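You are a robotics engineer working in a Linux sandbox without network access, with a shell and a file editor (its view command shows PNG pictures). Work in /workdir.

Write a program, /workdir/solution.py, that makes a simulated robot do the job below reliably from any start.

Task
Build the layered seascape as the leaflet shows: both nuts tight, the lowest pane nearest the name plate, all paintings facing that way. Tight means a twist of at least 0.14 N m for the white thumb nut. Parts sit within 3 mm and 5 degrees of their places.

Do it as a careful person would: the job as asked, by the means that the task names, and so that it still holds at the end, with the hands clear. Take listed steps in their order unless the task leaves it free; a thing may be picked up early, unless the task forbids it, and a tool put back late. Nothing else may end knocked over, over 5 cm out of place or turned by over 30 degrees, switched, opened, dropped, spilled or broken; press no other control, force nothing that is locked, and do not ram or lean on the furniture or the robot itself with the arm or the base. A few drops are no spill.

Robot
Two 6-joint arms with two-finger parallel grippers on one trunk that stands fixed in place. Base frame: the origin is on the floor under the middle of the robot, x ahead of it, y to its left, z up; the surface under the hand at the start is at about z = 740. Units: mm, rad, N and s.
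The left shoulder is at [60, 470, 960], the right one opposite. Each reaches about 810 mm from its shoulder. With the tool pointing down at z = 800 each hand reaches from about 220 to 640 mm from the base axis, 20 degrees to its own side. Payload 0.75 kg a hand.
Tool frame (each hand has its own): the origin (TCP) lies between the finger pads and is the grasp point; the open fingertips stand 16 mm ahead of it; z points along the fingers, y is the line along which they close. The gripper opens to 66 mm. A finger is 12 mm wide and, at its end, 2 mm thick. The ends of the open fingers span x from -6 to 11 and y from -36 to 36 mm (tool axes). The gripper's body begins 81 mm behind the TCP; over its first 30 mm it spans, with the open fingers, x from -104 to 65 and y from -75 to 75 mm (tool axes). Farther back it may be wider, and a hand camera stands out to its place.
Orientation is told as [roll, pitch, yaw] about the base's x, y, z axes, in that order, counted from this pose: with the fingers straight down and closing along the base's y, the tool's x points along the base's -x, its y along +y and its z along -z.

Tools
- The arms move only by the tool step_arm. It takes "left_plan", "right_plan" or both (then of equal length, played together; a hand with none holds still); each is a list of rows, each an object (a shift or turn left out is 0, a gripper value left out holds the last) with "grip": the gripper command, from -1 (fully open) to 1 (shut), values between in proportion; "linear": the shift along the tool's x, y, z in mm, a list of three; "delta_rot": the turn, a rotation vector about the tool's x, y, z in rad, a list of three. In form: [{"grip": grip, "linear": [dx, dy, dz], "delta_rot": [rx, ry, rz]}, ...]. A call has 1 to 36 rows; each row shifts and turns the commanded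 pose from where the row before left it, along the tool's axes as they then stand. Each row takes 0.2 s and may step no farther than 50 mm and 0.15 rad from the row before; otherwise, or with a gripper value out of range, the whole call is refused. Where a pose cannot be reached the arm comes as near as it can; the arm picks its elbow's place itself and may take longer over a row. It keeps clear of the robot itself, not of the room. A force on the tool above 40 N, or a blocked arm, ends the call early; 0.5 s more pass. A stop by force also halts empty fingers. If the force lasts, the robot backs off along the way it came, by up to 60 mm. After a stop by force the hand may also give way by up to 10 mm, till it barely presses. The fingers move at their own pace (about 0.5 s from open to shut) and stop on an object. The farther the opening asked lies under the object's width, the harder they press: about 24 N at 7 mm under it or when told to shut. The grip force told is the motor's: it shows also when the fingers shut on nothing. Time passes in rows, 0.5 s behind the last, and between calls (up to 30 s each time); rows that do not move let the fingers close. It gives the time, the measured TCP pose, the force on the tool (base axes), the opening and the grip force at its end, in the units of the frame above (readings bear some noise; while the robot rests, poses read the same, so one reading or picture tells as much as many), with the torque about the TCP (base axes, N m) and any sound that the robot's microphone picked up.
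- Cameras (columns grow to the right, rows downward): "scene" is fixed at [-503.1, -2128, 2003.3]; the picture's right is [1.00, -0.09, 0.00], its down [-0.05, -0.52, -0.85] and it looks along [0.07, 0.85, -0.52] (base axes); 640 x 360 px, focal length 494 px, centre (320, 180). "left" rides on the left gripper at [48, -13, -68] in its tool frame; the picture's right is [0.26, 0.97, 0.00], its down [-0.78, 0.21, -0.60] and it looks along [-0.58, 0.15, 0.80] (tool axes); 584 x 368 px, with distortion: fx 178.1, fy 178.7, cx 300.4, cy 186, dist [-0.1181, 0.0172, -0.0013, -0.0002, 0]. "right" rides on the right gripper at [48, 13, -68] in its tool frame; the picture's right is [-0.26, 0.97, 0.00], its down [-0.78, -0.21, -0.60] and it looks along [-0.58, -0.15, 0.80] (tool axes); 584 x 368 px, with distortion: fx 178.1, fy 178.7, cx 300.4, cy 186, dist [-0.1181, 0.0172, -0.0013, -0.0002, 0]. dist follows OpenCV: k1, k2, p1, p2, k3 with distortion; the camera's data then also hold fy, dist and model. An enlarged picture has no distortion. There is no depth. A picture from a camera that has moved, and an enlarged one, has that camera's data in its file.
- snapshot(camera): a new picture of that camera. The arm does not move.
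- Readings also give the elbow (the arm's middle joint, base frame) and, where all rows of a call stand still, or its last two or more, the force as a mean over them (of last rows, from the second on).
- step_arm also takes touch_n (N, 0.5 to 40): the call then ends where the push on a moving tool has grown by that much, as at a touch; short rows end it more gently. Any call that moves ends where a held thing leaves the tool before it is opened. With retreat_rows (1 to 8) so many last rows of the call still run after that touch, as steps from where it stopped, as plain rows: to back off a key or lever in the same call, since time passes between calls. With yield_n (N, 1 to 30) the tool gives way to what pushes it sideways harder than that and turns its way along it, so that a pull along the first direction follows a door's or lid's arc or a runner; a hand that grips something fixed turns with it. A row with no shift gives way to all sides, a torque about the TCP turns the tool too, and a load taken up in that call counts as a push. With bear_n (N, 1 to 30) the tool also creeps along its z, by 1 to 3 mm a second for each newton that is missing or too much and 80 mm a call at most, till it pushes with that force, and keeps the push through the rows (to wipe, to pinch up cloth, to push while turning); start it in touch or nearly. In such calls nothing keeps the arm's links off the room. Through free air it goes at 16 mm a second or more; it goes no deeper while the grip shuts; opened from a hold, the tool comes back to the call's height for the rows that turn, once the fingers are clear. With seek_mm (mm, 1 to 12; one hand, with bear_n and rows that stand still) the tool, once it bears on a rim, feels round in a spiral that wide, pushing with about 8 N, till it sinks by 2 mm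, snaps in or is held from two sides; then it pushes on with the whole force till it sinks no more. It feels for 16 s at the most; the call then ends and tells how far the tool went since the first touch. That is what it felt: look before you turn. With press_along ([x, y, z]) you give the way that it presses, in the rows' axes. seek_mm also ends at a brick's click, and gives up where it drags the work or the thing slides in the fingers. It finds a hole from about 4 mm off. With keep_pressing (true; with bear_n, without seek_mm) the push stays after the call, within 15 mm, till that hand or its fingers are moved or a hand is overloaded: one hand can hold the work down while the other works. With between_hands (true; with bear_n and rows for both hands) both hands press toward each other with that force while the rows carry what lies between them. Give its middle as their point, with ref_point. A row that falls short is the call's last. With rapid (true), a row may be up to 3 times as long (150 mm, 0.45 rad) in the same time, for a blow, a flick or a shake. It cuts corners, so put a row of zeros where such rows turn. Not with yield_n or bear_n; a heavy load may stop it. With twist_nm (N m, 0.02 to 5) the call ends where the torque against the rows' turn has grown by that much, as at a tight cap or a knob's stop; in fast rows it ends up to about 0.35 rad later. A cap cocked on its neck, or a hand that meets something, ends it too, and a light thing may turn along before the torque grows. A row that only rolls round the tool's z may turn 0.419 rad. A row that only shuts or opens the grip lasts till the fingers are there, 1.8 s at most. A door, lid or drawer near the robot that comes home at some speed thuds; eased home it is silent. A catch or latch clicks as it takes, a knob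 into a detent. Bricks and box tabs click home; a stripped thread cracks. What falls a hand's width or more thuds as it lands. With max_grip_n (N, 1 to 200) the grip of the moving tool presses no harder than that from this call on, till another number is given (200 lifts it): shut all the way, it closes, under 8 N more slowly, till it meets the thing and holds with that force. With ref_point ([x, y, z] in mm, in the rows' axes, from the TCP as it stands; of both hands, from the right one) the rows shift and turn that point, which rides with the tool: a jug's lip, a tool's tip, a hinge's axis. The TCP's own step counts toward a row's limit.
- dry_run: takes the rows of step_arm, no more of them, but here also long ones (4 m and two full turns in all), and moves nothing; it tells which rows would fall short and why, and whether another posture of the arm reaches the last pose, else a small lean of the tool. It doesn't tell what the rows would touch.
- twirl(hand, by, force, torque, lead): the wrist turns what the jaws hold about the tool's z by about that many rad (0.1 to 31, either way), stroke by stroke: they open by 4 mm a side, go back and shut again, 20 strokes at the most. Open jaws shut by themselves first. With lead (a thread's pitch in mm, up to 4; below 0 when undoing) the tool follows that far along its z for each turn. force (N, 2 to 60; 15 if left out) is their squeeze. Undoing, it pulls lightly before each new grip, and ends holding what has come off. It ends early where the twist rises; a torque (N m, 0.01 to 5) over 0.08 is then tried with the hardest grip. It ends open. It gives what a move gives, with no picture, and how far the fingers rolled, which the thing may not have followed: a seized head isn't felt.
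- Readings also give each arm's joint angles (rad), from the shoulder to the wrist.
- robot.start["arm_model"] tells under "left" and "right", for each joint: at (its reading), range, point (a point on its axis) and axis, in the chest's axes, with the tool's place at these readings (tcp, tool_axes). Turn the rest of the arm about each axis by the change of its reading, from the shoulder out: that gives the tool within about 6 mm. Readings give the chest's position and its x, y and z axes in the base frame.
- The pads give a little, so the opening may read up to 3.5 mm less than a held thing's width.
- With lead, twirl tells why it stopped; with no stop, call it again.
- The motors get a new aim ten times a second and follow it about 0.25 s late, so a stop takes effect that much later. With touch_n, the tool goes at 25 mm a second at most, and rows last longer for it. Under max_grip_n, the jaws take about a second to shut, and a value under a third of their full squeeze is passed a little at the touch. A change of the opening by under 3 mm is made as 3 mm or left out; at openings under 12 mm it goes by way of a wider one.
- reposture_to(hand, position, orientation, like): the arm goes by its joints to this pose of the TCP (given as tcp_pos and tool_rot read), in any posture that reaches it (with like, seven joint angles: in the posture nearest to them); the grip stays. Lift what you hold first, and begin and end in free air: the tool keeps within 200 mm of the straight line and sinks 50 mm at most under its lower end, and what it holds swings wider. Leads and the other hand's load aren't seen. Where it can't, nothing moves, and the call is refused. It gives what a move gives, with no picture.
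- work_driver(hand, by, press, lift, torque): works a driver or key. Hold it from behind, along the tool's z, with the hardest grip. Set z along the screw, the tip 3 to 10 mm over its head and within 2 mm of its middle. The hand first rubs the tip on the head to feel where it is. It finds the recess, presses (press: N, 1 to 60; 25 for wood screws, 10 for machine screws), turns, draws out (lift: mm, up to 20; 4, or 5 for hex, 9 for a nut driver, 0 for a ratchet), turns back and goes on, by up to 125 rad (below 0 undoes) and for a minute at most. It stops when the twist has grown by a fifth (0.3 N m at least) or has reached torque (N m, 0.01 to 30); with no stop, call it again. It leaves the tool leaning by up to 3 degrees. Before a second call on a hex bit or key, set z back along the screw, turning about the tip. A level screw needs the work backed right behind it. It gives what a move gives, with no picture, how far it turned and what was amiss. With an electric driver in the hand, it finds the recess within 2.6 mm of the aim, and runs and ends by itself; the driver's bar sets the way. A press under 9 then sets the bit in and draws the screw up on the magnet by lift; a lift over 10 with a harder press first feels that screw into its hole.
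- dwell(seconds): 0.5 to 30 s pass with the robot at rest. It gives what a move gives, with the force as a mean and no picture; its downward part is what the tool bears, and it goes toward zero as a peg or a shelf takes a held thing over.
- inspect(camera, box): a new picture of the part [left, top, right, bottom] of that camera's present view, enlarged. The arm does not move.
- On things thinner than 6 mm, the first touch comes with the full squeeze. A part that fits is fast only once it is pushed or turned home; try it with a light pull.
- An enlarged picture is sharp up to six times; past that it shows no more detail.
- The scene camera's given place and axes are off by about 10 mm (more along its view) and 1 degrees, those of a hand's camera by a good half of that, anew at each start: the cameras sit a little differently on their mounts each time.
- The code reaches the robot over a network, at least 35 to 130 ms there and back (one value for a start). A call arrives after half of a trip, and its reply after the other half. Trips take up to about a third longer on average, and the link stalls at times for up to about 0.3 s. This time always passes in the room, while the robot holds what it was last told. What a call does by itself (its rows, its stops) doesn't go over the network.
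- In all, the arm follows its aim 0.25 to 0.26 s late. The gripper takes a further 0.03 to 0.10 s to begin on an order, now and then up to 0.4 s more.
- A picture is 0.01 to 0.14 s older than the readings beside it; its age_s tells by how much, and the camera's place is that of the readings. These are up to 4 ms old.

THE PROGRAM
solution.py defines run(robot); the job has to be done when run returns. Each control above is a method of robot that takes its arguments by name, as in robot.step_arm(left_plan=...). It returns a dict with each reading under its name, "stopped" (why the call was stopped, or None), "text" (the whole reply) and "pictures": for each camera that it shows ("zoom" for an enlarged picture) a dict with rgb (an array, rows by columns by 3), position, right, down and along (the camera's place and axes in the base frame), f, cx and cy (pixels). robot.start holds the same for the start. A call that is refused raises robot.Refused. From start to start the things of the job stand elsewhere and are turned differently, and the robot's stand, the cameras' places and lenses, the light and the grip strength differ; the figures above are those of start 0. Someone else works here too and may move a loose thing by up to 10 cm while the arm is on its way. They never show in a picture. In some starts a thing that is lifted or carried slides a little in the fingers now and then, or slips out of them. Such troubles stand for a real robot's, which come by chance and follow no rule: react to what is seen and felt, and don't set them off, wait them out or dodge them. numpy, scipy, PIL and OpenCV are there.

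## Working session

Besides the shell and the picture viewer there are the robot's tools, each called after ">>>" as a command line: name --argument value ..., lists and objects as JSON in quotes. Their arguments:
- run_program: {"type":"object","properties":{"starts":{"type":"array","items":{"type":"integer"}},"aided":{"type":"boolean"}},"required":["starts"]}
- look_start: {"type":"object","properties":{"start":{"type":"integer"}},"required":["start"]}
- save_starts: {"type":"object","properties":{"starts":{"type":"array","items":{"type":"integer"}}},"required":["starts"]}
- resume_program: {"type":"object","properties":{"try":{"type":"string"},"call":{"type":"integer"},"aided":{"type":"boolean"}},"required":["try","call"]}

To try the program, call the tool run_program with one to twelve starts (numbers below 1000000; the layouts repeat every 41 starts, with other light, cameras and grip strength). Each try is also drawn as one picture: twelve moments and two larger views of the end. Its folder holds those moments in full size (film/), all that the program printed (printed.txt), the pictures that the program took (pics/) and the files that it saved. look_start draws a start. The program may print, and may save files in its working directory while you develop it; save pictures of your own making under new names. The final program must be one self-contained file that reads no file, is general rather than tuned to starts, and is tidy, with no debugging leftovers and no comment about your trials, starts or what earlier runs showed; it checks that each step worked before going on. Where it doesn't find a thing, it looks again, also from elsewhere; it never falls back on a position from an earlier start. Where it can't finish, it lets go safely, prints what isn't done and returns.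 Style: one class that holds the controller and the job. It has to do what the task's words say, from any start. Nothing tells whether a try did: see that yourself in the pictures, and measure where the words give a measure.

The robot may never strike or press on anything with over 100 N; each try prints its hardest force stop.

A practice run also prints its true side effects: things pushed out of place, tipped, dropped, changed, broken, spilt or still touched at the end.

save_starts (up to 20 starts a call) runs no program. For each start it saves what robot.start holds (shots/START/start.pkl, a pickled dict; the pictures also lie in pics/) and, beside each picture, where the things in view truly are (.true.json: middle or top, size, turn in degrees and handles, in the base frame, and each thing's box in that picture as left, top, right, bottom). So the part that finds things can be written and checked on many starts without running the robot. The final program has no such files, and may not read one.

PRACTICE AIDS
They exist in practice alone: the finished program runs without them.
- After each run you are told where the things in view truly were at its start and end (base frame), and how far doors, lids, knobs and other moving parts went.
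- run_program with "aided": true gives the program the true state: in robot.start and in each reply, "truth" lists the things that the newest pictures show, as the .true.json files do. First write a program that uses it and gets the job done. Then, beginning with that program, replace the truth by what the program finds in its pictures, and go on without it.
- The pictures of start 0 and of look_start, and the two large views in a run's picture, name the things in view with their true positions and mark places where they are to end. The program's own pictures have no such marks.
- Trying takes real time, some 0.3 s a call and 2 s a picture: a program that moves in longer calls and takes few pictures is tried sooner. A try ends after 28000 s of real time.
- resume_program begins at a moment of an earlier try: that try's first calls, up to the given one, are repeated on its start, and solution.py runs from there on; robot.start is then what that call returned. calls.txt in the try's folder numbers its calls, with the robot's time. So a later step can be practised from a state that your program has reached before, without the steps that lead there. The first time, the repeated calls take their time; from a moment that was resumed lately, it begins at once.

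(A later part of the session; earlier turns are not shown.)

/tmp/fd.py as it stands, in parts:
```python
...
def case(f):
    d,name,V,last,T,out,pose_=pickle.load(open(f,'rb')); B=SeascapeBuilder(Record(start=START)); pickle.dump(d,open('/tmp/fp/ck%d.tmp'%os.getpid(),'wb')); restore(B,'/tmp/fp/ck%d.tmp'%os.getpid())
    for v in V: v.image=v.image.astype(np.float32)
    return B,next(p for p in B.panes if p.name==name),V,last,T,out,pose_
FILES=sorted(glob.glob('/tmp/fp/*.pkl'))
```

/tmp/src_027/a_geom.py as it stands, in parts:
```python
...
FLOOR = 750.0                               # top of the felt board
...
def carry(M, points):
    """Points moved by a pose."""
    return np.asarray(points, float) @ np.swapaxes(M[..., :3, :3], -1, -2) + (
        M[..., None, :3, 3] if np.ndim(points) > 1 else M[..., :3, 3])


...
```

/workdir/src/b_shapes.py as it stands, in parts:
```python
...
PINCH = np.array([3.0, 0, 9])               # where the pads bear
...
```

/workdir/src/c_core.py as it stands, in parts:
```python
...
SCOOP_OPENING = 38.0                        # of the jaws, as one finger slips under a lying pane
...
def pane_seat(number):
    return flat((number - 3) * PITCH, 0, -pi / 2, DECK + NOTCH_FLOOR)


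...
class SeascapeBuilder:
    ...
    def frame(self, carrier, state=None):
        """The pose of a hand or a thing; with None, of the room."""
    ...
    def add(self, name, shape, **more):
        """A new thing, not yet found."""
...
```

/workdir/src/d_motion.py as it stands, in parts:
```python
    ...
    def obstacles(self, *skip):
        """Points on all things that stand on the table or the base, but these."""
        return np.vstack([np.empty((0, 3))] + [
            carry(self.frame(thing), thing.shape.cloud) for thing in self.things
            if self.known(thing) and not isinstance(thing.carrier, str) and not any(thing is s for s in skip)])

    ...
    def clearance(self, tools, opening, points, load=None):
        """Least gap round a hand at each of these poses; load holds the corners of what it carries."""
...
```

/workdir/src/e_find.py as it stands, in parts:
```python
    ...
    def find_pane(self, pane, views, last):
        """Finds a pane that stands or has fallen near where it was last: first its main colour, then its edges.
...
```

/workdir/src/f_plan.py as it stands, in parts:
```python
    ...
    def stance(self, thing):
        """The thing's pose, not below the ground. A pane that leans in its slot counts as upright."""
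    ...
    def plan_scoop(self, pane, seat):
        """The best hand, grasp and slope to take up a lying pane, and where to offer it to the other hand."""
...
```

```bash
cd /workdir && cat /tmp/t6.py; echo ------; cat /tmp/fd.py; echo ------; cat dev/off.py; echo -----; cat dev/k2.py; echo -----; cat dev/k1.py; echo; echo -----; cat dev/hooks.py; echo ----; cat dev/j1.py
```

```text
exec(open('/tmp/dr.py').read().split("if __name__")[0])
out=[]
for s,B,p,last,T,V in drops():
    p.pose=None; p.carrier=None; k=B.panes.index(p); ok=B.find_pane(p,V,B.frame(B.board)@flat(*HOLDERS[k],-pi/2,0)); t=T[0]
    if not ok: continue
    for q in B.things:
        if q.kind in('bar','rail','nut') and not (s,p.name[:4]) in((165,'boat'),(169,'wave')): q.pose=None
    B.base.pose=flat(430,15,0); t0=time.time(); seat=B.base.pose@pane_seat(k)
    if B.frame(p)[2,2]>.72:
        P=B.plan(p,seat[None]); print(s,p.name,t['tilt'],'plan',P.cost<1e9 and (P.hand,round(P.cost,1),P.opening,pp(P.grasp@DOWN))); continue
    P=B.plan_scoop(p,seat)
    print(s,p.name,t['centre'],t['tilt'],f'{time.time()-t0:.1f}s',P.cost<1e9 and (P.hand,round(float(P.cost),1),carry(P.grasp,PINCH),P.grasp[:3,2],round(degrees(P.slope)),pp(P.meeting),'gaps',B.clearance(P.way,50,B.obstacles(p)),backward(P.hand,P.way[1]),backward(P.hand,P.meeting@P.grasp)))
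------
exec(open('/workdir/dev/env.py').read()); exec(open('/workdir/dev/hooks.py').read())
START=pickle.load(open('/workdir/shots/0/start.pkl','rb'))
def case(f):
    d,name,V,last,T,out,pose_=pickle.load(open(f,'rb')); B=SeascapeBuilder(Record(start=START)); pickle.dump(d,open('/tmp/fp/ck%d.tmp'%os.getpid(),'wb')); restore(B,'/tmp/fp/ck%d.tmp'%os.getpid())
    for v in V: v.image=v.image.astype(np.float32)
    return B,next(p for p in B.panes if p.name==name),V,last,T,out,pose_
FILES=sorted(glob.glob('/tmp/fp/*.pkl'))
------
# offline dry run of the job's logic: perfect arms and eyes
exec(open('/workdir/dev/env.py').read())
class Off(SeascapeBuilder):
    out=''; t=95; between=None; turned=0; worst=(99,''); audit=False
    def lag(s,hand,q,way): return 0*q
    def sync(s,hand): s.arms[hand].synced=True
    def photograph(s,hand,points=None): s.t+=.3; s.looker=hand; return Record(hand=hand)
    def see(s,view,thing,motion=None): return True
    def see_fingers(s,view): pass
    def start_thread(s,hand): return True
    def locate(s,thing):
        if thing.kind!='pane': raise RuntimeError('locate '+thing.name)
        super().locate(thing); M=s.frame(thing); c=carry(inv(M),(s.tool(s.looker)@s.arms[s.looker].wide.mount)[:3,3])-thing.shape.middle; s.out+=f' <{s.looker[0]}{degrees(np.arcsin(c[1]/norm(c))):.0f},{norm(c):.0f}>'
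    def take_hold(s,thing,plan):
        s.between=thing; s.turned=0; s.out+=f" {thing.name[:4]}:{plan.hand[0]}{plan.cost:.0f}/{degrees(np.arccos(min(1,-(s.frame(thing)@plan.grasp)[2,2]))):.0f}"; return super().take_hold(thing,plan)
    def set_down(s,hand,c,M): s.out+=f">({M[0,3]:.0f},{M[1,3]:.0f})"; super().set_down(hand,c,M)
    def screw(s,nut,seat): s.turned=5; return super().screw(nut,seat)
    def post_watcher(s,hand):
        super().post_watcher(hand); a=s.arms[OTHER[hand]]; c=(s.tool(OTHER[hand])@a.wide.mount)[:3,3]; d=carry(inv(s.base.pose),c); s.out+=f'[{d[0]:.0f},{d[1]:.0f},{d[2]:.0f}]' if os.environ.get('W') else ''
    def drag(s,goal): s.out+=f" home({goal[0,3]:.0f},{goal[1,3]:.0f})"; super().drag(goal)
    def travel(s,hand,goal,grip=None):
        s.audit=True; out=super().travel(hand,goal,grip); s.audit=False; return out
    def make_way(s,t):
        o=super().make_way(t); s.out+=' WAY'*bool(o); return o
    def match(s,*a,**k): return True
    def fake(s,**a):
        r=dict(s.reply); r['stopped']=None; r['text']=''
        for h in SIDE:
            if h+'_plan' not in a: continue
            M=reading_pose(r,h); P=[]
            for row in a[h+'_plan']:
                M=M@pose(row.get('delta_rot',(0,0,0)),row.get('linear',(0,0,0))); s.t+=.2; P.append(M)
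                if 'grip' in row:
                    o=33*(1-row['grip']); r[h+'_opening']=max(o,s.between.width-1) if s.between is not None else o
                if not row.get('linear'): s.turned+=max(row.get('delta_rot',[0]*3)[2],0)
                q=backward(h,M)
                if stretch(h,M)>604 or (q<JOINT_LOW-.1).any() or (q>JOINT_HIGH+.1).any(): s.out+=f' !reach{stretch(h,M):.0f}{q.round(1)}' if '!reach' not in s.out[-60:] else ''
            if s.audit:
                held=s.arms[h].held; g=s.clearance(np.array(P),r[h+'_opening'],s.around(h),None if held is None else carry(held.pose,held.shape.corners)).min()
                if g<0: G=s.clearance(np.array(P),r[h+'_opening'],s.around(h),None if held is None else carry(held.pose,held.shape.corners)); s.out+=f' !gap{g:.0f}{h[0]}{"H" if held else ""}@{P[G.argmin()][:3,3].round()}{G.argmin()}/{len(G)}'
            r[h+'_tcp_pos']=M[:3,3]; r[h+'_tool_rot']=Rotation.from_matrix((M@DOWN)[:3,:3]).as_euler('xyz'); r[h+'_moment']=np.array([0,0,.25*(s.turned>40)]); s.t+=.6
        return r
def world(s):
    d=pickle.load(open(f'/workdir/shots/{s}/start.pkl','rb')); rob=Record(start=d,Refused=ZeroDivisionError); B=Off(rob); rob.step_arm=B.fake; T={}
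    for c in ('scene','left','right'):
        for t in json.load(open(f'/workdir/shots/{s}/pics/000_{c}.true.json'))['things']: T[(t['name'],tuple(t['centre']))]=t
    T=list(T.values()); get=lambda n:[t for t in T if t['name']==n]
    P=lambda t,dy=90:flat(*t['centre'][:2],radians(t['yaw']+dy),t['foot_top_z'][0])
    M=P(get('sand pane')[0])@move([200,275,0]); B.put(B.board,None,M,0); B.put(B.leaflet,B.board,LEAFLET_ON_BOARD,0)
    for p,(x,y) in zip(B.panes,HOLDERS): B.put(p,B.board,flat(x,y,-pi/2,0),0)
    B.put(B.base,None,P(get('seascape base')[0]),0); B.put(B.bar,None,P(get('light bar')[0]),0)
    for r,t in zip(B.rails,get('notched rail')): B.put(r,None,P(t,-90),0)
    for r,t in zip(B.nuts,get('white thumb nut')): B.put(r,None,P({**t,'yaw':0}),0)
    if B.nuts[1].pose is None: B.put(B.nuts[1],None,flat(*{10:(648,-262),19:(598,-303),27:(596,-297)}[s],0),0)
    if s==38: B.nuts[[n.pose[1,3]>300 for n in B.nuts].index(True)].pose=flat(386,379,pi,750.3)@spin(X,pi/2)@move(-9*Z)
    return B
def job(B):
    B.mount(B.bar,BAR_SEATS); B.fit_rails(); B.bring_base_near(); B.fit_nuts()
    for k,p in enumerate(B.panes): B.mount(p,pane_seat(k)[None])
if __name__=='__main__':
  for s in map(int,sys.argv[1:]):
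    t0=time.time(); B=world(s)
    for h in SIDE: B.withdraw(h)
    try: job(B)
    except RuntimeError as e: B.out+=' FAIL '+str(e)
    print(s,B.out,f'sim {B.t:.0f} cpu {time.time()-t0:.0f}',flush=True)
-----
def tip(B,thing,quarters,r):
    places,room=B.free_places(thing,np.empty((0,3))); tilted=lying(thing.shape,0.62*quarters)
    plan=B.plan(thing,places@tilted,(60/room[:,None])**2)
    r.say('TIPPING',thing.name,quarters,plan.cost)
    try:
        if plan.cost<np.inf and B.pick(thing,plan): B.set_down(plan.hand,None,places[plan.goal]@tilted)
    except LookupError: B.recover(thing)
def run(robot):
    global MAXSURVEY
    MAXSURVEY=4
    r=Rec(robot); seed=int(abs(r.start['left_tcp_pos'][0]*10+r.start['right_tcp_pos'][1]*1000)); rng=np.random.default_rng(seed)
    try:
        B=traced(r); r.limit=400; pick=B.pick; done=set()
        def pick2(p,plan):
            first=p.kind=='pane' and p.name not in done; ok=pick(p,plan)
            if ok and first:
                done.add(p.name)
                if rng.random()<0.55:
                    h=plan.hand; here=B.tool(h); far=rng.choice([0,0,10,40,90]); way=(B.frame(B.base)@move(-100*X)-here)[:3,3]*[1,1,0]
                    there=move(way/norm(way)*far+[rng.choice([-1,1])*rng.uniform(3,9),0,far/3])@here
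                    B.glide(h,[within_reach(h,there)],pace=0.5); r.say('DROPPED',p.name,far); B.grip(h,21)
            return ok
        B.pick=pick2
        B.find_all(); B.mark('found')
        if rng.random()<0.4: tip(B,B.bar,rng.choice([-1,1]),r)
        B.mount(B.bar,BAR_SEATS); B.mark('bar')
        if rng.random()<0.6: tip(B,B.rails[0],rng.choice([-1,1]),r)
        B.fit_rails(); B.mark('rails'); B.bring_base_near(); B.mark('near')
        for k,n in enumerate(PANES):
            try: B.mount(B.panes[k],pane_seat(k)[None])
            except RuntimeError:
                r.say('FAILED',n,traceback.format_exc()[-300:])
                if any(a.held is not None for a in B.arms.values()): raise
            B.mark(n)
        for h in SIDE: B.withdraw(h)
    except (Exception,KeyboardInterrupt): traceback.print_exc(limit=-2); r.say(traceback.format_exc())
    finally: r.save()
-----
def dump(B,p):
    plan=B.plan(p)
    if not B.pick(p,plan): return
    h=plan.hand; k=B.panes.index(p)//2
    B.travel(h,flat(330+70*k,carry(B.frame(B.board),[-200,500*SIDE[h],0])[1],0,850+p.shape.corners[:,2].max()-50)@DOWN)
    B.arms[h].held=None; B.grip(h,40); p.pose=None; p.carrier=None
def drop(B,p,rng,r):
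    "lets the pane fall on its way to the base"
    plan=B.plan(p,B.frame(B.base)@move(-100*X)@pane_seat(3)[None])
    if not (plan.cost<np.inf and B.pick(p,plan)): return None
    h=plan.hand; here=B.tool(h); far=rng.choice([0,0,10,40,90]); way=(B.frame(B.base)@move(-100*X)-here)[:3,3]*[1,1,0]
    there=move(way/norm(way)*far+[rng.choice([-1,1])*rng.uniform(3,9),0,far/3])@here
    B.arms[h].held=None; B.glide(h,[within_reach(h,there)],pace=0.5); B.grip(h,21); r.say('DROPPED',p.name,far); return h
def run(robot):
    r=Rec(robot); seed=int(abs(r.start['left_tcp_pos'][0]*10+r.start['right_tcp_pos'][1]*1000)); rng=np.random.default_rng(seed)
    import os; level=int(os.getcwd().split('start')[-1])%4 if 'start' in os.getcwd() else seed%4; data=[]
    try:
        B=traced(r); r.limit=900; B.find_all(); B.mark('found')
        for p in B.panes if level<2 else ():
            M=B.frame(p); w=B.view_from(carry(M,p.shape.middle),150,X-0.9*Z)
            if w is None: continue
            B.see(w,B.board); v=B.photograph(w.hand,carry(M,box(-62,62,-12,12,0,p.shape.corners[:,2].max()))); B.see(v,B.board)
            data.append(('front',p.name,inv(B.camera(v))@B.frame(p),B.lens(v),v))
        for p in B.panes[:2*level]:
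            try: dump(B,p)
            except LookupError: r.say('slipped')
        for p in B.panes[2*level:2*level+2]:
            h=drop(B,p,rng,r)
            if h is None: continue
            last=B.frame(p); B.release(h,p,None,flat(*last[:2,3],yaw_of(last))); p.pose=None; V=[]
            for way in (X,Y,-Y,-X):
                v=B.view_from(np.r_[last[:2,3],FLOOR+20],250,way-2.5*Z)
                if v is not None: B.see(v,B.board); V.append(v)
            B.mark('drop_'+p.name.split()[0]); T=[t for t in r.log[-1][2].get('truth') or [] if t['name']==p.name]
            data.append(('drop',p.name,last,T,V))
    except (Exception,KeyboardInterrupt): traceback.print_exc(limit=-2); r.say(traceback.format_exc())
    finally:
        for d in data:
            for v in (d[-1] if d[0]=='drop' else [d[-1]]): v.image=v.image.astype(np.uint8); v.__dict__.pop('ov',None)
        pickle.dump(data,open('data.pkl','wb')); r.save()

-----


def traced(r):
    class T(SeascapeBuilder):
        def see(s, view, thing, motion=None):
            s.fits=[]; c0=inv(s.camera(view))@s.frame(thing); out=super().see(view,thing,motion); c1=inv(s.camera(view))@s.frame(thing)
            r.say('  see',thing.name,out,' '.join(f'{f.share:.2f}/{f.size:.0f}/{f.surprise:.1f}' if f else '-' for f in s.fits),'moved',pp(inv(c0)@c1),'pose',pp(thing.pose))
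            if SHOW and out is not None: s.draw(view,thing)
            return out
        def draw(s,view,thing):
            if not hasattr(view,'ov'): view.ov=cv2.resize(view.image.clip(0,255).astype(np.uint8),None,fx=2,fy=2,interpolation=cv2.INTER_CUBIC); view.n=getattr(view,'n',r.n)
            e=visible_edges(view,thing.shape,inv(s.camera(view))@s.frame(thing),s.lens(view),s.blockers(view,thing))
            if e is not None:
                for a in (e.pixels+.5)*2-.5: cv2.circle(view.ov,tuple(int(round(v*4)) for v in a),3,(255,0,255),-1,cv2.LINE_AA,2)
            cv2.imwrite(f'ov{view.n:03d}.jpg',view.ov[...,::-1])
        def photograph(s,*a,**k):
            v=super().photograph(*a,**k); v.n=r.n; s.tell(); return v
        def tell(s):
            old=s.__dict__.setdefault('told',set())
            for t in r.log[-1][2].get('truth') or []:
                key=f"{t['name']} {t['centre']} yaw {t.get('yaw')} z {t.get('foot_top_z')} "+' '.join(f'{k}={v}' for k,v in t.items() if k not in('name','centre','yaw','foot_top_z','size','box','handles','boxes'))
                if key not in old: old.add(key); r.say('    TRUE',key[:200])
        def sight(s,*a,**k):
            f=super().sight(*a,**k); s.__dict__.setdefault('fits',[]).append(f); return f
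        def glide(s,hand,poses,**k):
            out=super().glide(hand,poses,**k); r.say('  glide',hand,out,'miss',(s.tool(hand)-poses[-1])[:3,3],degrees(twist(s.tool(hand)@inv(poses[-1]))[:3]),'F',s.reply[hand+'_wrist_force'],'op',s.opening(hand),s.rel(hand)); return out
        def rel(s,hand):
            t=s.arms[hand].held
            return '' if t is None or not s.known(s.base) else 'in base '+pp(inv(s.frame(s.base))@s.frame(t))
        def travel(s,hand,goal,grip=None):
            out=super().travel(hand,goal,grip); r.say(' travel',hand,out,goal[:3,3],'miss',(s.tool(hand)-goal)[:3,3]); return out
        def grip(s,hand,opening):
            super().grip(hand,opening); r.say('  grip',hand,opening,'->',s.opening(hand),s.reply[hand+'_grasp_force'])
        def roll(s,hand,goal,opening=None,**k):
            out=super().roll(hand,goal,opening,**k); r.say('  roll',hand,round(goal,2),opening,'at',round(float(-SIDE[hand]*s.arms[hand].q[5]),2),'twist',round(float(s.twist_felt(hand)),3),'op',s.opening(hand),s.reply[hand+'_grasp_force'],'F',s.reply[hand+'_wrist_force'],'tool',carry(inv(s.frame(s.base)),s.tool(hand)[:3,3])); return out
        def plan(s,thing,*a,**k):
            p=super().plan(thing,*a,**k); r.say('PLAN',thing.name,p.cost<1e9 and (p.hand,int(p.goal),round(float(p.cost),1),p.opening,pp(p.grasp@DOWN))); return p
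        def survey(s):
            s.surveys=getattr(s,'surveys',0)+1
            if s.surveys>MAXSURVEY: raise KeyboardInterrupt('dev survey limit')
            return super().survey()
        def mark(s,name):
            r.limit=s.reply['t']+STEPLIMIT
            d={k:v for k,v in s.__dict__.items() if k not in('robot','fits','pick')}
            d['reply']={k:v for k,v in s.reply.items() if k!='pictures'}
            pickle.dump({k:v for k,v in _plain(d).items()},open(f'ck_{name}.pkl','wb')); r.say('MARK',name,'t',s.reply['t'])
    for name in ('pick','insert','release','locate','examine','match','find_name_plate','fetch','mount','drag','screw','review','post_watcher','set_down','home','stage','take_hold','entered','tighten','recover','search','make_way','straighten','true_up','turn_over','scoop','shove','find_pane','place','descend'):
        if hasattr(SeascapeBuilder,name):
            def wrap_(name=name,f=getattr(SeascapeBuilder,name)):
                def g(s,*a,**k):
                    r.say(name.upper(),*[getattr(x,'name',x) for x in a if isinstance(x,str) or hasattr(x,'name')]); out=f(s,*a,**k)
                    r.say(name.upper(),'->',pp(out) if isinstance(out,np.ndarray) and out.shape==(4,4) else out if isinstance(out,(bool,np.bool_,type(None))) else '..'); return out
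                return g
            setattr(T,name,wrap_())
    return T(r)
SHOW=True; MAXSURVEY=2; STEPLIMIT=480
FEATS={'whiteness':whiteness,'brownness':brownness}
def _plain(d):
    import copy
    d=copy.deepcopy(d)
    for t in d['things']:
        if hasattr(t,'feature'): t.feature=t.feature.__name__
    return d
def restore(B,path):
    d=pickle.load(open(path,'rb')); fresh=[dict(vars(t)) for t in B.things]; reply=B.reply
    B.__dict__.update(d); B.reply=reply
    for t,f in zip(B.things,fresh): t.__dict__.update({k:v for k,v in f.items() if k not in('pose','carrier') and not (t.kind=='base' and k in('shape','least_share'))}); t.shape.__dict__.setdefault('bold',0.12)
----
STEPS=[('found',lambda B:B.find_all()),('bar',lambda B:B.mount(B.bar,BAR_SEATS)),('rails',lambda B:B.fit_rails()),('near',lambda B:B.bring_base_near()),('nuts',lambda B:B.fit_nuts())]+[
  (n,lambda B,k=k:B.mount(B.panes[k],pane_seat(k)[None])) for k,n in enumerate(PANES)]+[('true',lambda B:B.true_up())]
def run(robot):
    import json,os
    r=Rec(robot); cfg=json.load(open('/workdir/cfg.json')); names=[n for n,_ in STEPS]; first=0
    try:
        if cfg.get('from'):
            r.start={**r.start,'pictures':pickle.load(open('/workdir/shots/0/start.pkl','rb'))['pictures']}
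        B=traced(r)
        if cfg.get('from'):
            restore(B,f"/workdir/runs/{cfg['try']}/ck_{cfg['from']}.pkl"); first=names.index(cfg['from'])+1
        r.limit=r.start['t']+STEPLIMIT
        for n,f in STEPS[first:names.index(cfg.get('to','sunset'))+1]: f(B); B.mark(n)
        for h in SIDE: B.withdraw(h)
    except (Exception,KeyboardInterrupt): traceback.print_exc(limit=-2); r.say(traceback.format_exc())
    finally: r.save()
```

```bash
cd /workdir && cat src/b_shapes.py
```

```text
# ---------------------------------------------------------------- shapes

def box(x0, x1, y0, y1, z0, z1):
    return np.array(list(itertools.product((x0, x1), (y0, y1), (z0, z1))), float)


def rod(x, y, *rings, sides=16):
    """A solid of revolution from its (radius, height) rings."""
    angles = np.arange(sides) * 2 * pi / sides
    return np.array([[x + r * np.cos(a), y + r * np.sin(a), z] for r, z in rings for a in angles])


def oval(x, y, half_x, half_y):
    angles = np.linspace(0, 2 * pi, 17)
    return np.c_[x + half_x * np.cos(angles), y + half_y * np.sin(angles)]


def ripple(level, swing, crest, period):
    """A wavy line across a painting."""
    x = np.linspace(-58.5, 58.5, 41)
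    return np.c_[x, level + swing * np.cos(2 * pi * (x - crest) / period)]


def tint(colours):
    """Colours without their brightness."""
    logs = np.log(np.add(colours, 10))
    return logs - logs.mean(-1, keepdims=True)


def planes_of(corners):
    planes = ConvexHull(corners).equations
    return planes[np.unique(np.round(planes, 4) + 0.0, axis=0, return_index=True)[1]]


def edge_samples(a, b, left, right, step):
    """Rows of point, stretch of edge, and the normals on its two sides."""
    count = max(1, round(norm(b - a) / step))
    return [np.r_[a + (b - a) * (k + 0.5) / count, (b - a) / count, left, right] for k in range(count)]


def model(solids, marks=(), step=2.5, coarse=None, seen_from=(Z, Z)):
    """The edges of a union of convex solids, and the lines that are drawn on it and seen from these sides.

    The coarse boxes stand for the shape where it hides or hinders something.
    """
    hulls = [planes_of(corners) for corners in solids]
    rows, owner = [], []
    for number, corners in enumerate(solids):
        hull = ConvexHull(corners)
        normals = hull.equations[:, :3]
        for face, corner in itertools.product(range(len(normals)), range(3)):
            beside = hull.neighbors[face, corner]
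            if beside > face and normals[face] @ normals[beside] < 0.9999:
                ends = corners[np.delete(hull.simplices[face], corner)]
                rows += edge_samples(*ends, normals[face], normals[beside], step)
        owner += [number] * (len(rows) - len(owner))
    rows, owner = np.array(rows), np.array(owner)
    angles = (np.arange(24)[:, None] + 0.37) * pi / 12
    across = np.cross(rows[:, 3:6] / norm(rows[:, 3:6], axis=1)[:, None], rows[:, 6:9])
    probes = rows[:, None, :3] + 0.1 * (np.cos(angles) * rows[:, None, 6:9] + np.sin(angles) * across[:, None])
    inside = np.array([(probes @ h[:, :3].T + h[:, 3] < 1e-6).all(2) for h in hulls])
    filled = inside.any(0).sum(1)
    joint = filled > inside[owner, np.arange(len(rows))].sum(1)
    rows[joint, 6:] = 0
    rows = list(rows[~joint | ((filled != 12) & (filled < 23))])
    for mark in marks:
        for a, b in itertools.pairwise(mark):
            rows += edge_samples(a, b, *seen_from, step)
    rows = np.array(rows)
    bend = (rows[:, 6:9] * rows[:, 9:]).sum(1)
    coarse = coarse or [np.vstack(solids)]
    return Record(points=rows[:, :3], along=rows[:, 3:6], left=rows[:, 6:9], right=rows[:, 9:],
                  smooth=(bend > 0.9) & (bend < 0.9999), hulls=hulls, bold=0.12,
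                  corners=coarse[0], middle=(coarse[0].min(0) + coarse[0].max(0)) / 2,
                  outer=[planes_of(c) for c in coarse], cloud=np.vstack([cloud(c, 2.4 * step) for c in coarse]))


def joined(shape, part, M):
    """The shape with a part fixed to it at M."""
    turn, back = M[:3, :3].T, inv(M)
    rows = dict(points=carry(M, part.points), cloud=carry(M, part.cloud), smooth=part.smooth,
                along=part.along @ turn, left=part.left @ turn, right=part.right @ turn)
    more = {name: np.concatenate([getattr(shape, name), values]) for name, values in rows.items()}
    for name in ("hulls", "outer"):
        more[name] = getattr(shape, name) + [planes @ back for planes in getattr(part, name)]
    return Record(**{**vars(shape), **more})


def lying(shape, quarters):
    """The pose in which the shape, rolled about its x by so many quarter turns, rests over the origin."""
    rolled = spin(X, quarters * pi / 2) @ move(-shape.middle)
    return move(-carry(rolled, shape.corners)[:, 2].min() * Z) @ rolled


def cloud(corners, step):
    """Points all over the faces of a box."""
    low, high = corners.min(0), corners.max(0)
    grid = np.array(list(itertools.product(*(np.linspace(a, b, 2 + int((b - a) / step)) for a, b in zip(low, high)))))
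    return grid[((grid == low) | (grid == high)).any(1)]


def hidden(hulls, eye, points):
    """Which points lie behind one of these convex solids."""
    rays = points - eye
    length = norm(rays, axis=1)
    result = np.zeros(len(points), bool)
    for planes in hulls:
        slope = rays @ planes[:, :3].T / length[:, None]
        meet = -(planes[:, :3] @ eye + planes[:, 3] + 0.05) / np.where(abs(slope) < 1e-9, 1e-9, slope)
        leave = np.minimum(np.where(slope >= 0, meet, np.inf).min(1), length - 0.4)
        result |= np.where(slope < 0, meet, 0).max(1) < leave
    return result


DECK = 22.0                                 # top of the base
CHANNEL_FLOOR = 13.2
PIN_Y = 71.6
STUD_TOP = 56.0
RAIL_HOLE_Y = 6.0
RAIL_HEIGHT = 26.0
NOTCH_FLOOR = 9.0
PITCH = 22.0                                # from notch to notch

# The panes from the name plate back: height, main colour, the line up to which that goes, and other bold lines.
PANES = {
    "sand": (50, (148, 127, 93), ripple(41.2, 2.65, 22, 142), oval(-19, 21.6, 11.3, 11.3)),
    "surf": (62, (150, 170, 168), ripple(28.5, 1.85, -16, 29), ripple(55, 2.4, -7.6, 29)),
    "wave": (74, (44, 112, 111), ripple(67, 2.85, 0, 46.7), oval(-24.3, 44, 9, 4.1), oval(14.8, 30.7, 9, 4.1)),
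    "boat": (86, (42, 57, 114), ripple(70.2, 1.5, 0, 33.4),
             [(-38.5, 72.5), (-29, 83.7), (-19.5, 72.5)], [(-37, 66.3), (-21, 66.3)]),
    "lighthouse": (98, (82, 113, 52), [(-58.5, 71.6), (58.5, 82.9)],
                   [(26.7, 80), (28.1, 93.7), (34.2, 93.7), (35.6, 80)]),
    "hill": (110, (93, 63, 125), [(-58.5, 97), (-43, 105.8), (-27.3, 96), (-13.7, 100), (6.1, 85.2), (58.5, 81.3)]),
    "sunset": (122, (180, 109, 52), [(-58.5, 120.5), (58.5, 120.5)],
               oval(8, 101.6, 13, 13), [(-58.5, 68.2), (58.5, 68.2)])}
GLASS = np.array([-0.08, 0.04, 0.04])       # its tint
HOLDERS = [(-200, -275), (-215, 275), (-90, -275), (-130, 275), (-45, 275), (25, -295), (47, 295)]


def base_model():
    """The base, which stands on low feet; its name plate is on the face toward -x."""
    solids, pins = [box(-92, 92, -92, 92, 2.8, CHANNEL_FLOOR)], []
    for s in (1, -1):
        solids += [box(-92, 92, 11.7 * s, 92 * s, CHANNEL_FLOOR, DECK),
                   box(75.8 * s, 92 * s, -11.7, 11.7, CHANNEL_FLOOR, DECK)]
        pins += [rod(x, PIN_Y * s, (3, DECK), (3, DECK + 12.6), (1.9, DECK + 14.2)) for x in (-66, 66)]
        pins.append(rod(0, PIN_Y * s, (2.7, DECK), (2.7, STUD_TOP - 0.8), (1.9, STUD_TOP)))
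    return model(solids + pins, coarse=[box(-92, 92, -92, 92, 0, DECK)] + pins)


def rail_model():
    """A rail; its notches open toward -y."""
    solids = [box(-86, 86, -4.9, 17, 0, RAIL_HEIGHT), box(-86, 86, -16.5, -4.9, 0, NOTCH_FLOOR)]
    tooth = [(8, NOTCH_FLOOR), (8, RAIL_HEIGHT - 4.1), (6.2, RAIL_HEIGHT + 0.06)]
    for middle in (np.arange(8) - 3.5) * PITCH:
        solids.append(np.array([[middle + x * s, y, z] for x, z in tooth for s in (1, -1) for y in (-16.5, -4.9)]))
    return model(solids, [np.insert(oval(x, RAIL_HOLE_Y, 3.5, 3.5), 2, RAIL_HEIGHT, 1) for x in (-66, 0, 66)])


def bar_model():
    lamp = np.array([[-3.2, -3.7, 16], [3.2, -3.7, 16], [3.2, 3.7, 16], [-3.2, 3.7, 16], [-3.2, -3.7, 16]])
    return model([box(-74.7, 74.7, -10.8, 10.8, 0.2, 15.4)], [lamp + 21.1 * k * X for k in range(-3, 4)],
                 coarse=[box(-75, 75, -11, 11, 0, 16)])


def nut_model():
    """A thumb nut, its open end down. Only its top has a sharp rim."""
    shape = model([rod(0, 0, (7.9, 0), (7.9, 3.1), sides=32),
                   rod(0, 0, (7.9, 3.1), (10.35, 5.3), (10.35, 16.6), (9.1, 18), sides=32)])
    shape.smooth = shape.points[:, 2] < 17.9
    return shape


def pane_model(height, colour, skyline, *lines):
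    """A pane of glass. Its painting is on the face toward -y and shows from both sides.

    It comes with points all over the main colour and points just round it.
    """
    def on_face(points):
        return np.insert(np.array(points, float), 1, -2.5, 1)
    outline = np.vstack([skyline, [(58.5, 1.5), (-58.5, 1.5)], skyline[:1]])
    shape = model([box(-60, 60, -2.5, 2.5, 0, height)], map(on_face, (outline, *lines)), seen_from=(Y, -Y))
    x = np.r_[-66, np.linspace(-53, 53, 10), 66]
    top = np.interp(x, *np.transpose(skyline))
    z = np.vstack([0 * x - 6, np.outer(np.linspace(0.1, 0.92, 7), top), top + 8])
    points, inside = on_face(np.c_[np.tile(x, 9), z.ravel()]), np.pad(np.ones((7, 10), bool), 1).ravel()
    shape.painted, shape.border, shape.tint, shape.hulls = points[inside], points[~inside], tint(colour), []
    return shape


def board_model():
    """The felt of the board with the pairs of strips that hold the panes."""
    strips = [box(x + 3.1 * s, x + 10.9 * s, y - 35, y + 35, 0, 11.7) for x, y in HOLDERS for s in (1, -1)]
    return model([box(-273, 273, -378.5, 378.5, -0.5, 0)] + strips, step=4, coarse=strips)


def leaflet_model():
    """The leaflet on its stand; z runs up the sheet."""
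    return model([box(0, 12, -210, 210, 0, 300)], step=8)


LEAFLET_ON_BOARD = pose(radians(28) * Y, 76 * X)


def finger_corners(side, opening):
    """The wedge of a finger and the bulge behind it, in the tool frame."""
    waist = [[-13.8, 3.4, -20], [12, 3.4, -20], [15.7, 19, -20], [-12, 19, -20]]
    wedge = np.vstack([box(-1, 9, 0, 1.7, 16.2, 16.2), waist])
    bulge = np.vstack([waist, box(-27, 29, 5, 31, -76, -40)])
    return [(corners + opening / 2 * Y) * [1, side, 1] for corners in (wedge, bulge)]


# The hand in the tool frame: slide, both cameras, wrist.
HAND_SOLIDS = [box(-22, 26, -77, 77, -102, -76), box(20, 66, -26, 26, -92, -64),
               box(-114, -40, -24, 24, -137, -90), box(-42, 42, -42, 42, -245, -102)]
HAND_CLOUD = np.vstack([cloud(corners, 20) for corners in HAND_SOLIDS + [box(-25, 25, -60, 60, -76, 16)]])
PINCH = np.array([3.0, 0, 9])               # where the pads bear


def hand_solids(opening):
    return finger_corners(1, opening) + finger_corners(-1, opening) + HAND_SOLIDS


def grasps(offsets, heights, turns, leans):
    """Tool poses in a thing's frame. The jaws close level; an upright tool is near its own axis."""
    offset, height, turn, lean = (a.ravel() for a in np.meshgrid(offsets, heights, turns, radians(leans)))
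    pinch = PINCH - np.outer(lean == 0, PINCH * X / 2)
    return move(np.outer(offset, X) + np.outer(height, Z)) @ spin(Z, turn) @ spin(Y, lean) @ DOWN @ move(-pinch)


def side_grasps(height):
    """Grasps of a pane by either side, square to it or aslant, from deep to shallow."""
    one_side = grasps((49, 53, 57), np.linspace(13, height - 13, 5), 0, (65, 90, 115))
    return np.vstack([spin(Z, side) @ one_side @ spin(Z, jaws) for side in (0, pi) for jaws in (0, pi)])


def fingers_model(opening):
    """The outlines of the two fingertips, which are very bold."""
    shape = model([finger_corners(side, opening)[0] for side in (1, -1)], step=1.5)
    shape.smooth[:], shape.bold = True, 0.7
    near_tip = shape.points[:, 2] > -10
    for field in ("points", "along", "left", "right", "smooth"):
        setattr(shape, field, getattr(shape, field)[near_tip])
    return shape


# ---------------------------------------------------------------- pictures

CLEAR_RAY = np.array([-0.17, 0, 0.985])     # the middle of what a hand camera sees beside the fingers


def project(view, points, lens):
    """Pixels of points given in the camera's frame; lens holds the errors of focal length and centre."""
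    xy = points[..., :2] / np.maximum(points[..., 2:], 1e-3)
    r2 = np.minimum((xy * xy).sum(-1, keepdims=True), 25)
    k1, k2, p1, p2, k3 = view.dist
    a, b = xy[..., :1], xy[..., 1:]
    xy = xy * (1 + r2 * (k1 + r2 * (k2 + r2 * k3))) + np.concatenate(
        [2 * p1 * a * b + p2 * (r2 + 2 * a * a), p1 * (r2 + 2 * b * b) + 2 * p2 * a * b], -1)
    return (xy * (1 + lens[..., :1]) + lens[..., 1:]) * view.focal + view.centre


def sample(image, pixels):
    return cv2.remap(image, pixels[..., 0].astype(np.float32), pixels[..., 1].astype(np.float32),
                     cv2.INTER_LINEAR, borderMode=cv2.BORDER_REPLICATE)


def in_sight(view, points, lens, blockers):
    """Which points of the camera's frame the picture shows."""
    pixels = project(view, points, lens)
    shown = (points[:, 2] > 15) & (pixels > 3).all(1) & (pixels < np.array(view.image.shape[1::-1]) - 4).all(1)
    for hulls, M in blockers:
        back = inv(M)
        shown[shown] = ~hidden(hulls, back[:3, 3], carry(back, points[shown]))
    return shown


def likeness(view, pane, felt):
    """How well each pixel has the pane's main colour: from the front, and paler through the glass.

    The felt at these pixels counts as grey.
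    """
    tints = tint(cv2.GaussianBlur(view.image, (0, 0), 1))
    tints -= np.median(sample(tints, felt[None])[0], 0)
    own = np.array([pane.tint, pane.tint / 3 + GLASS])
    miss = norm(tints[:, :, None] - own, axis=3) / np.minimum(0.025 + 0.5 * norm(own, axis=1), 0.27)
    return (1 / (1 + miss ** 4)).astype(np.float32)


def visible_edges(view, shape, M, lens, blockers):
    """The shape's edges in the picture, and how each moves across itself with the pose and the lens.

    Drawn lines don't count where their face is seen edge on.
    """
    eye = inv(M)[:3, 3]
    rays, drawn = eye - shape.points, abs((shape.left * shape.right).sum(1)) > 0.9999
    left, right = ((rays * normals).sum(1) >= 0.22 * drawn * norm(rays, axis=1) for normals in (shape.left, shape.right))
    pick = np.flatnonzero(np.where(shape.smooth, left != right, left | right))
    pick = pick[in_sight(view, carry(M, shape.points[pick]), lens, blockers)]
    pick = pick[~hidden(shape.hulls, eye, shape.points[pick])]
    if len(pick) < 8:
        return None
    points = shape.points[pick]
    pixels = project(view, carry(M, points), lens)
    along = project(view, carry(M, points + shape.along[pick]), lens) - pixels
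    length = norm(along, axis=1) + 1e-9
    normal = along[:, ::-1] * [1, -1] / length[:, None]
    nudges = np.diag([1e-5] * 3 + [1e-3] * 3 + [1e-5] * 3)
    moved = project(view, carry(M @ untwist(nudges[:, :6]), points), lens + nudges[:, None, 6:])
    return Record(pixels=pixels, normal=normal, weight=np.minimum(length, 6) / 6, pick=pick,
                  slope=((moved - pixels) * normal).sum(2).T / nudges.diagonal())


def edge_peaks(view, edges, reach, bold):
    """Offsets and strengths of the best few picture edges across each model edge; a bold one counts in full."""
    offsets = np.arange(-reach - 1.5, reach + 1.51, 0.5)
    across = edges.pixels[:, None] + offsets[:, None] * edges.normal[:, None]
    along = (edges.normal[:, ::-1] * [1, -1])[:, None]
    profile = sum(sample(view.image, across + k * along) for k in (-1.5, -0.5, 0.5, 1.5)) / 4
    change = norm(profile[:, 4:] - profile[:, :-4], axis=2)
    before, here, after = change[:, :-2], change[:, 1:-1], change[:, 2:]
    contrast = here / (profile[:, 3:-3].mean(2) + 70)
    strength = np.where((here > before) & (here >= after), np.clip((contrast - 0.025) / bold, 0, 1), 0)
    offset = offsets[3:-3] + 0.25 * (before - after) / np.minimum(before - 2 * here + after, -1e-6)
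    best = np.argsort(-(strength > 0).astype(float) * contrast, axis=1)[:, :3 + int(reach / 8)]
    return np.take_along_axis(offset, best, 1), np.take_along_axis(strength, best, 1)


def fit_edges(view, shape, M, lens, spread, blockers):
    """Fits a shape expected at M in the camera's frame; spread is the covariance of pose and lens.

    Gives the pose and lens found, the share of the edges that the picture
    bears out, and what the picture alone tells about the nine numbers.
    """
    rng = np.random.default_rng(0)
    prior = inv(spread)
    gone = np.zeros(9)
    for width, starts in ((1.0, 80), (0.3, 24), (0.0, 1), (0.0, 1)):
        edges = visible_edges(view, shape, M, lens, blockers)
        if edges is None:
            return None
        J = edges.slope
        doubt = width * np.percentile(np.sqrt((J @ spread * J).sum(1)), 80)
        reach = np.clip(round(3 * doubt), 3, 50)
        offset, strength = edge_peaks(view, edges, reach, shape.bold)
        steps = rng.standard_normal((starts, 9)) @ np.linalg.cholesky(spread).T * width
        steps[0] = 0
        for scale in np.geomspace(np.clip(doubt / 2, 1.2, 8), 1.0, 8 if width else 3):
            miss = offset - (steps @ J.T)[:, :, None]
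            pull = strength / (1 + (miss / scale) ** 2) ** 2
            miss = np.take_along_axis(miss, pull.argmax(2)[..., None], 2)[..., 0]
            pull = pull.max(2) * edges.weight / scale ** 2
            information = (pull[..., None] * J).transpose(0, 2, 1) @ J
            push = (pull * miss) @ J
            step = np.linalg.solve(information + prior, (push - (steps + gone) @ prior)[..., None])[..., 0]
            steps += step
        miss = offset - (steps @ J.T)[:, :, None]
        support = (strength * np.exp(-(miss / 1.2) ** 2)).max(2) @ edges.weight
        best = np.argmax(support - 0.5 * ((steps + gone) @ prior * (steps + gone)).sum(1))
        M, lens, gone = M @ untwist(steps[best, :6]), lens + steps[best, 6:], gone + steps[best]
    return Record(pose=M, lens=lens, share=support[0] / edges.weight.sum(), size=edges.weight.sum(),
                  information=information[0], push=push[0] - information[0] @ step[0],
                  surprise=np.sqrt(gone @ prior @ gone))


CELL = 2.5                                  # of the top view of the table
GRID = np.stack(np.meshgrid(np.arange(170, 850, CELL), np.arange(-520, 680, CELL), indexing="ij"), -1)


def warmth(logs):
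    return logs[..., 0] - logs[..., 2]


def whiteness(logs):
    return logs[..., 2] - 0.5 * abs(warmth(logs) - 0.1)


def brownness(logs):
    return 0.7 * warmth(logs) - logs[..., 1]


def patches(feature, known, size, gap, yaws, count):
    """Rectangles in a top view where the feature is higher than on all four sides: (contrast, x, y, yaw)."""
    side = int(norm(feature.shape)) + 1
    half, rim = np.array(size) / 2 / CELL, 3
    best, best_yaw = np.full(feature.shape, -9.0), np.zeros(feature.shape)
    for yaw in yaws:
        turn = cv2.getRotationMatrix2D((feature.shape[1] / 2, feature.shape[0] / 2), -degrees(yaw), 1)
        turn[:, 2] += side / 2 - np.array(feature.shape[::-1]) / 2
        layers = cv2.warpAffine(np.dstack([feature * known, known, feature ** 2 * known]).astype(np.float32),
                                turn, (side, side))
        inner = cv2.blur(layers, tuple(int(h * 0.85) * 2 + 1 for h in half[::-1]))
        mean = inner[..., 0] / (inner[..., 1] + 1e-6)
        rough = np.sqrt(np.maximum(inner[..., 2] / (inner[..., 1] + 1e-6) - mean ** 2, 0))
        steps = []
        for axis in (0, 1):
            kernel = [rim, rim]
            kernel[axis] = int(half[1 - axis]) * 2 + 1
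            strip = cv2.blur(layers[..., :2], tuple(kernel))
            for sign in (1, -1):
                beside = np.roll(strip, sign * round(half[axis] + gap / CELL + rim / 2), axis)
                steps.append((mean * beside[..., 1] - beside[..., 0]) / np.maximum(beside[..., 1], 0.5))
        score = (np.min(steps, 0) + np.mean(steps, 0) - rough) / 2 * (inner[..., 1] > 0.5)
        score = cv2.warpAffine(score, turn, feature.shape[::-1], flags=cv2.WARP_INVERSE_MAP | cv2.INTER_LINEAR)
        best_yaw[score > best], best = yaw, np.maximum(best, score)
    found = []
    for _ in range(count):
        cell = np.unravel_index(best.argmax(), best.shape)
        found.append((best[cell], *GRID[cell], best_yaw[cell]))
        best[norm(GRID - GRID[cell], axis=2) < max(size) / 4 + 12] = -9
    return found


def find_board(warm, known):
    """Where the felt's rim and the holders best fit a top view of warmth."""
    side = np.arange(-270.0, 100, 5)
    rims = [(np.c_[side, 0 * side + 380 * s], [0, s]) for s in (1, -1)]
    rims.append((np.c_[np.full(150, -275.0), np.linspace(-375, 375, 150)], [-1, 0]))
    rims += [(np.c_[np.full(12, x - 11.0), np.linspace(y - 25, y + 25, 12)], [1, 0]) for x, y in HOLDERS]
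    warmer, colder = (np.vstack([points + 6 * s * np.array(way) for points, way in rims]) for s in (1, -1))
    warm = np.where(known, np.clip(warm, -0.1, 0.6), 0.25).astype(np.float32)
    best = (-np.inf,)
    for yaw in radians(np.arange(-30, 30.1, 1.5)):
        kernel = np.zeros((401, 401), np.float32)
        for points, sign in ((warmer, 1), (colder, -1)):
            np.add.at(kernel, tuple(np.round(points @ spin(Z, yaw)[:2, :2].T / CELL + 200).astype(int).T), sign)
        score = cv2.filter2D(warm, -1, cv2.GaussianBlur(kernel, (0, 0), 1), borderType=cv2.BORDER_REPLICATE)
        best = max(best, (score.max(), *GRID[np.unravel_index(score.argmax(), score.shape)], yaw))
    return flat(*best[1:])
```

```bash
cd /workdir && cat > /tmp/t11.py <<'E'
exec(open('/tmp/fd.py').read())
seen=set()
for f in FILES:
    B,p,V,last,T,out,pose_=case(f)
    if not T: continue
    t=T[0]; key=(f.split('/')[-1].split('_')[0],p.name,tuple(t['centre']))
    if key in seen or t['tilt']<40: continue
    seen.add(key)
    p.pose=None; p.carrier=None
    ok=B.find_pane(p,V,last)
    if not ok: print(f.split('/')[-1],p.name,t['centre'],t['tilt'],'NOT FOUND'); continue
    k=B.panes.index(p); seat=B.frame(B.base)@pane_seat(k); t0=time.time()
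    M=B.frame(p); c=carry(M,p.shape.middle)
    P=B.plan_scoop(p,seat)
    print(f.split('/')[-1],p.name,t['centre'],t['tilt'],'est',c.round(0),round(degrees(np.arccos(M[2,2]))),'roll',round(degrees(np.arcsin(M[2,0]))),f'{time.time()-t0:.1f}s',P.cost<1e9 and (P.hand,round(float(P.cost),1),carry(P.grasp,PINCH).round(),P.grasp[:3,2].round(2),round(degrees(P.slope))),flush=True)
    if P.cost<np.inf:
        S=B.stance(p)
        for W in P.way[[0,1,-1]]:
            tips=carry(W,np.array([[4,s*SCOOP_OPENING/2,16] for s in(1,-1)]))
            print('    tool z',W[:3,2].round(2),'tips in pane',carry(inv(S),tips).round(0).tolist(),'tip heights',(tips[:,2]-FLOOR).round(0),'gap',B.clearance(W[None],SCOOP_OPENING,B.obstacles(p)).round(0))
E
OMP_NUM_THREADS=1 timeout 550 python3 /tmp/t11.py
```

```text
Traceback (most recent call last):
  File "/tmp/t11.py", line 6, in <module>
    t=T[0]; key=(f.split('/')[-1].split('_')[0],p.name,tuple(t['centre']))
      ~^^^
KeyError: 0
```

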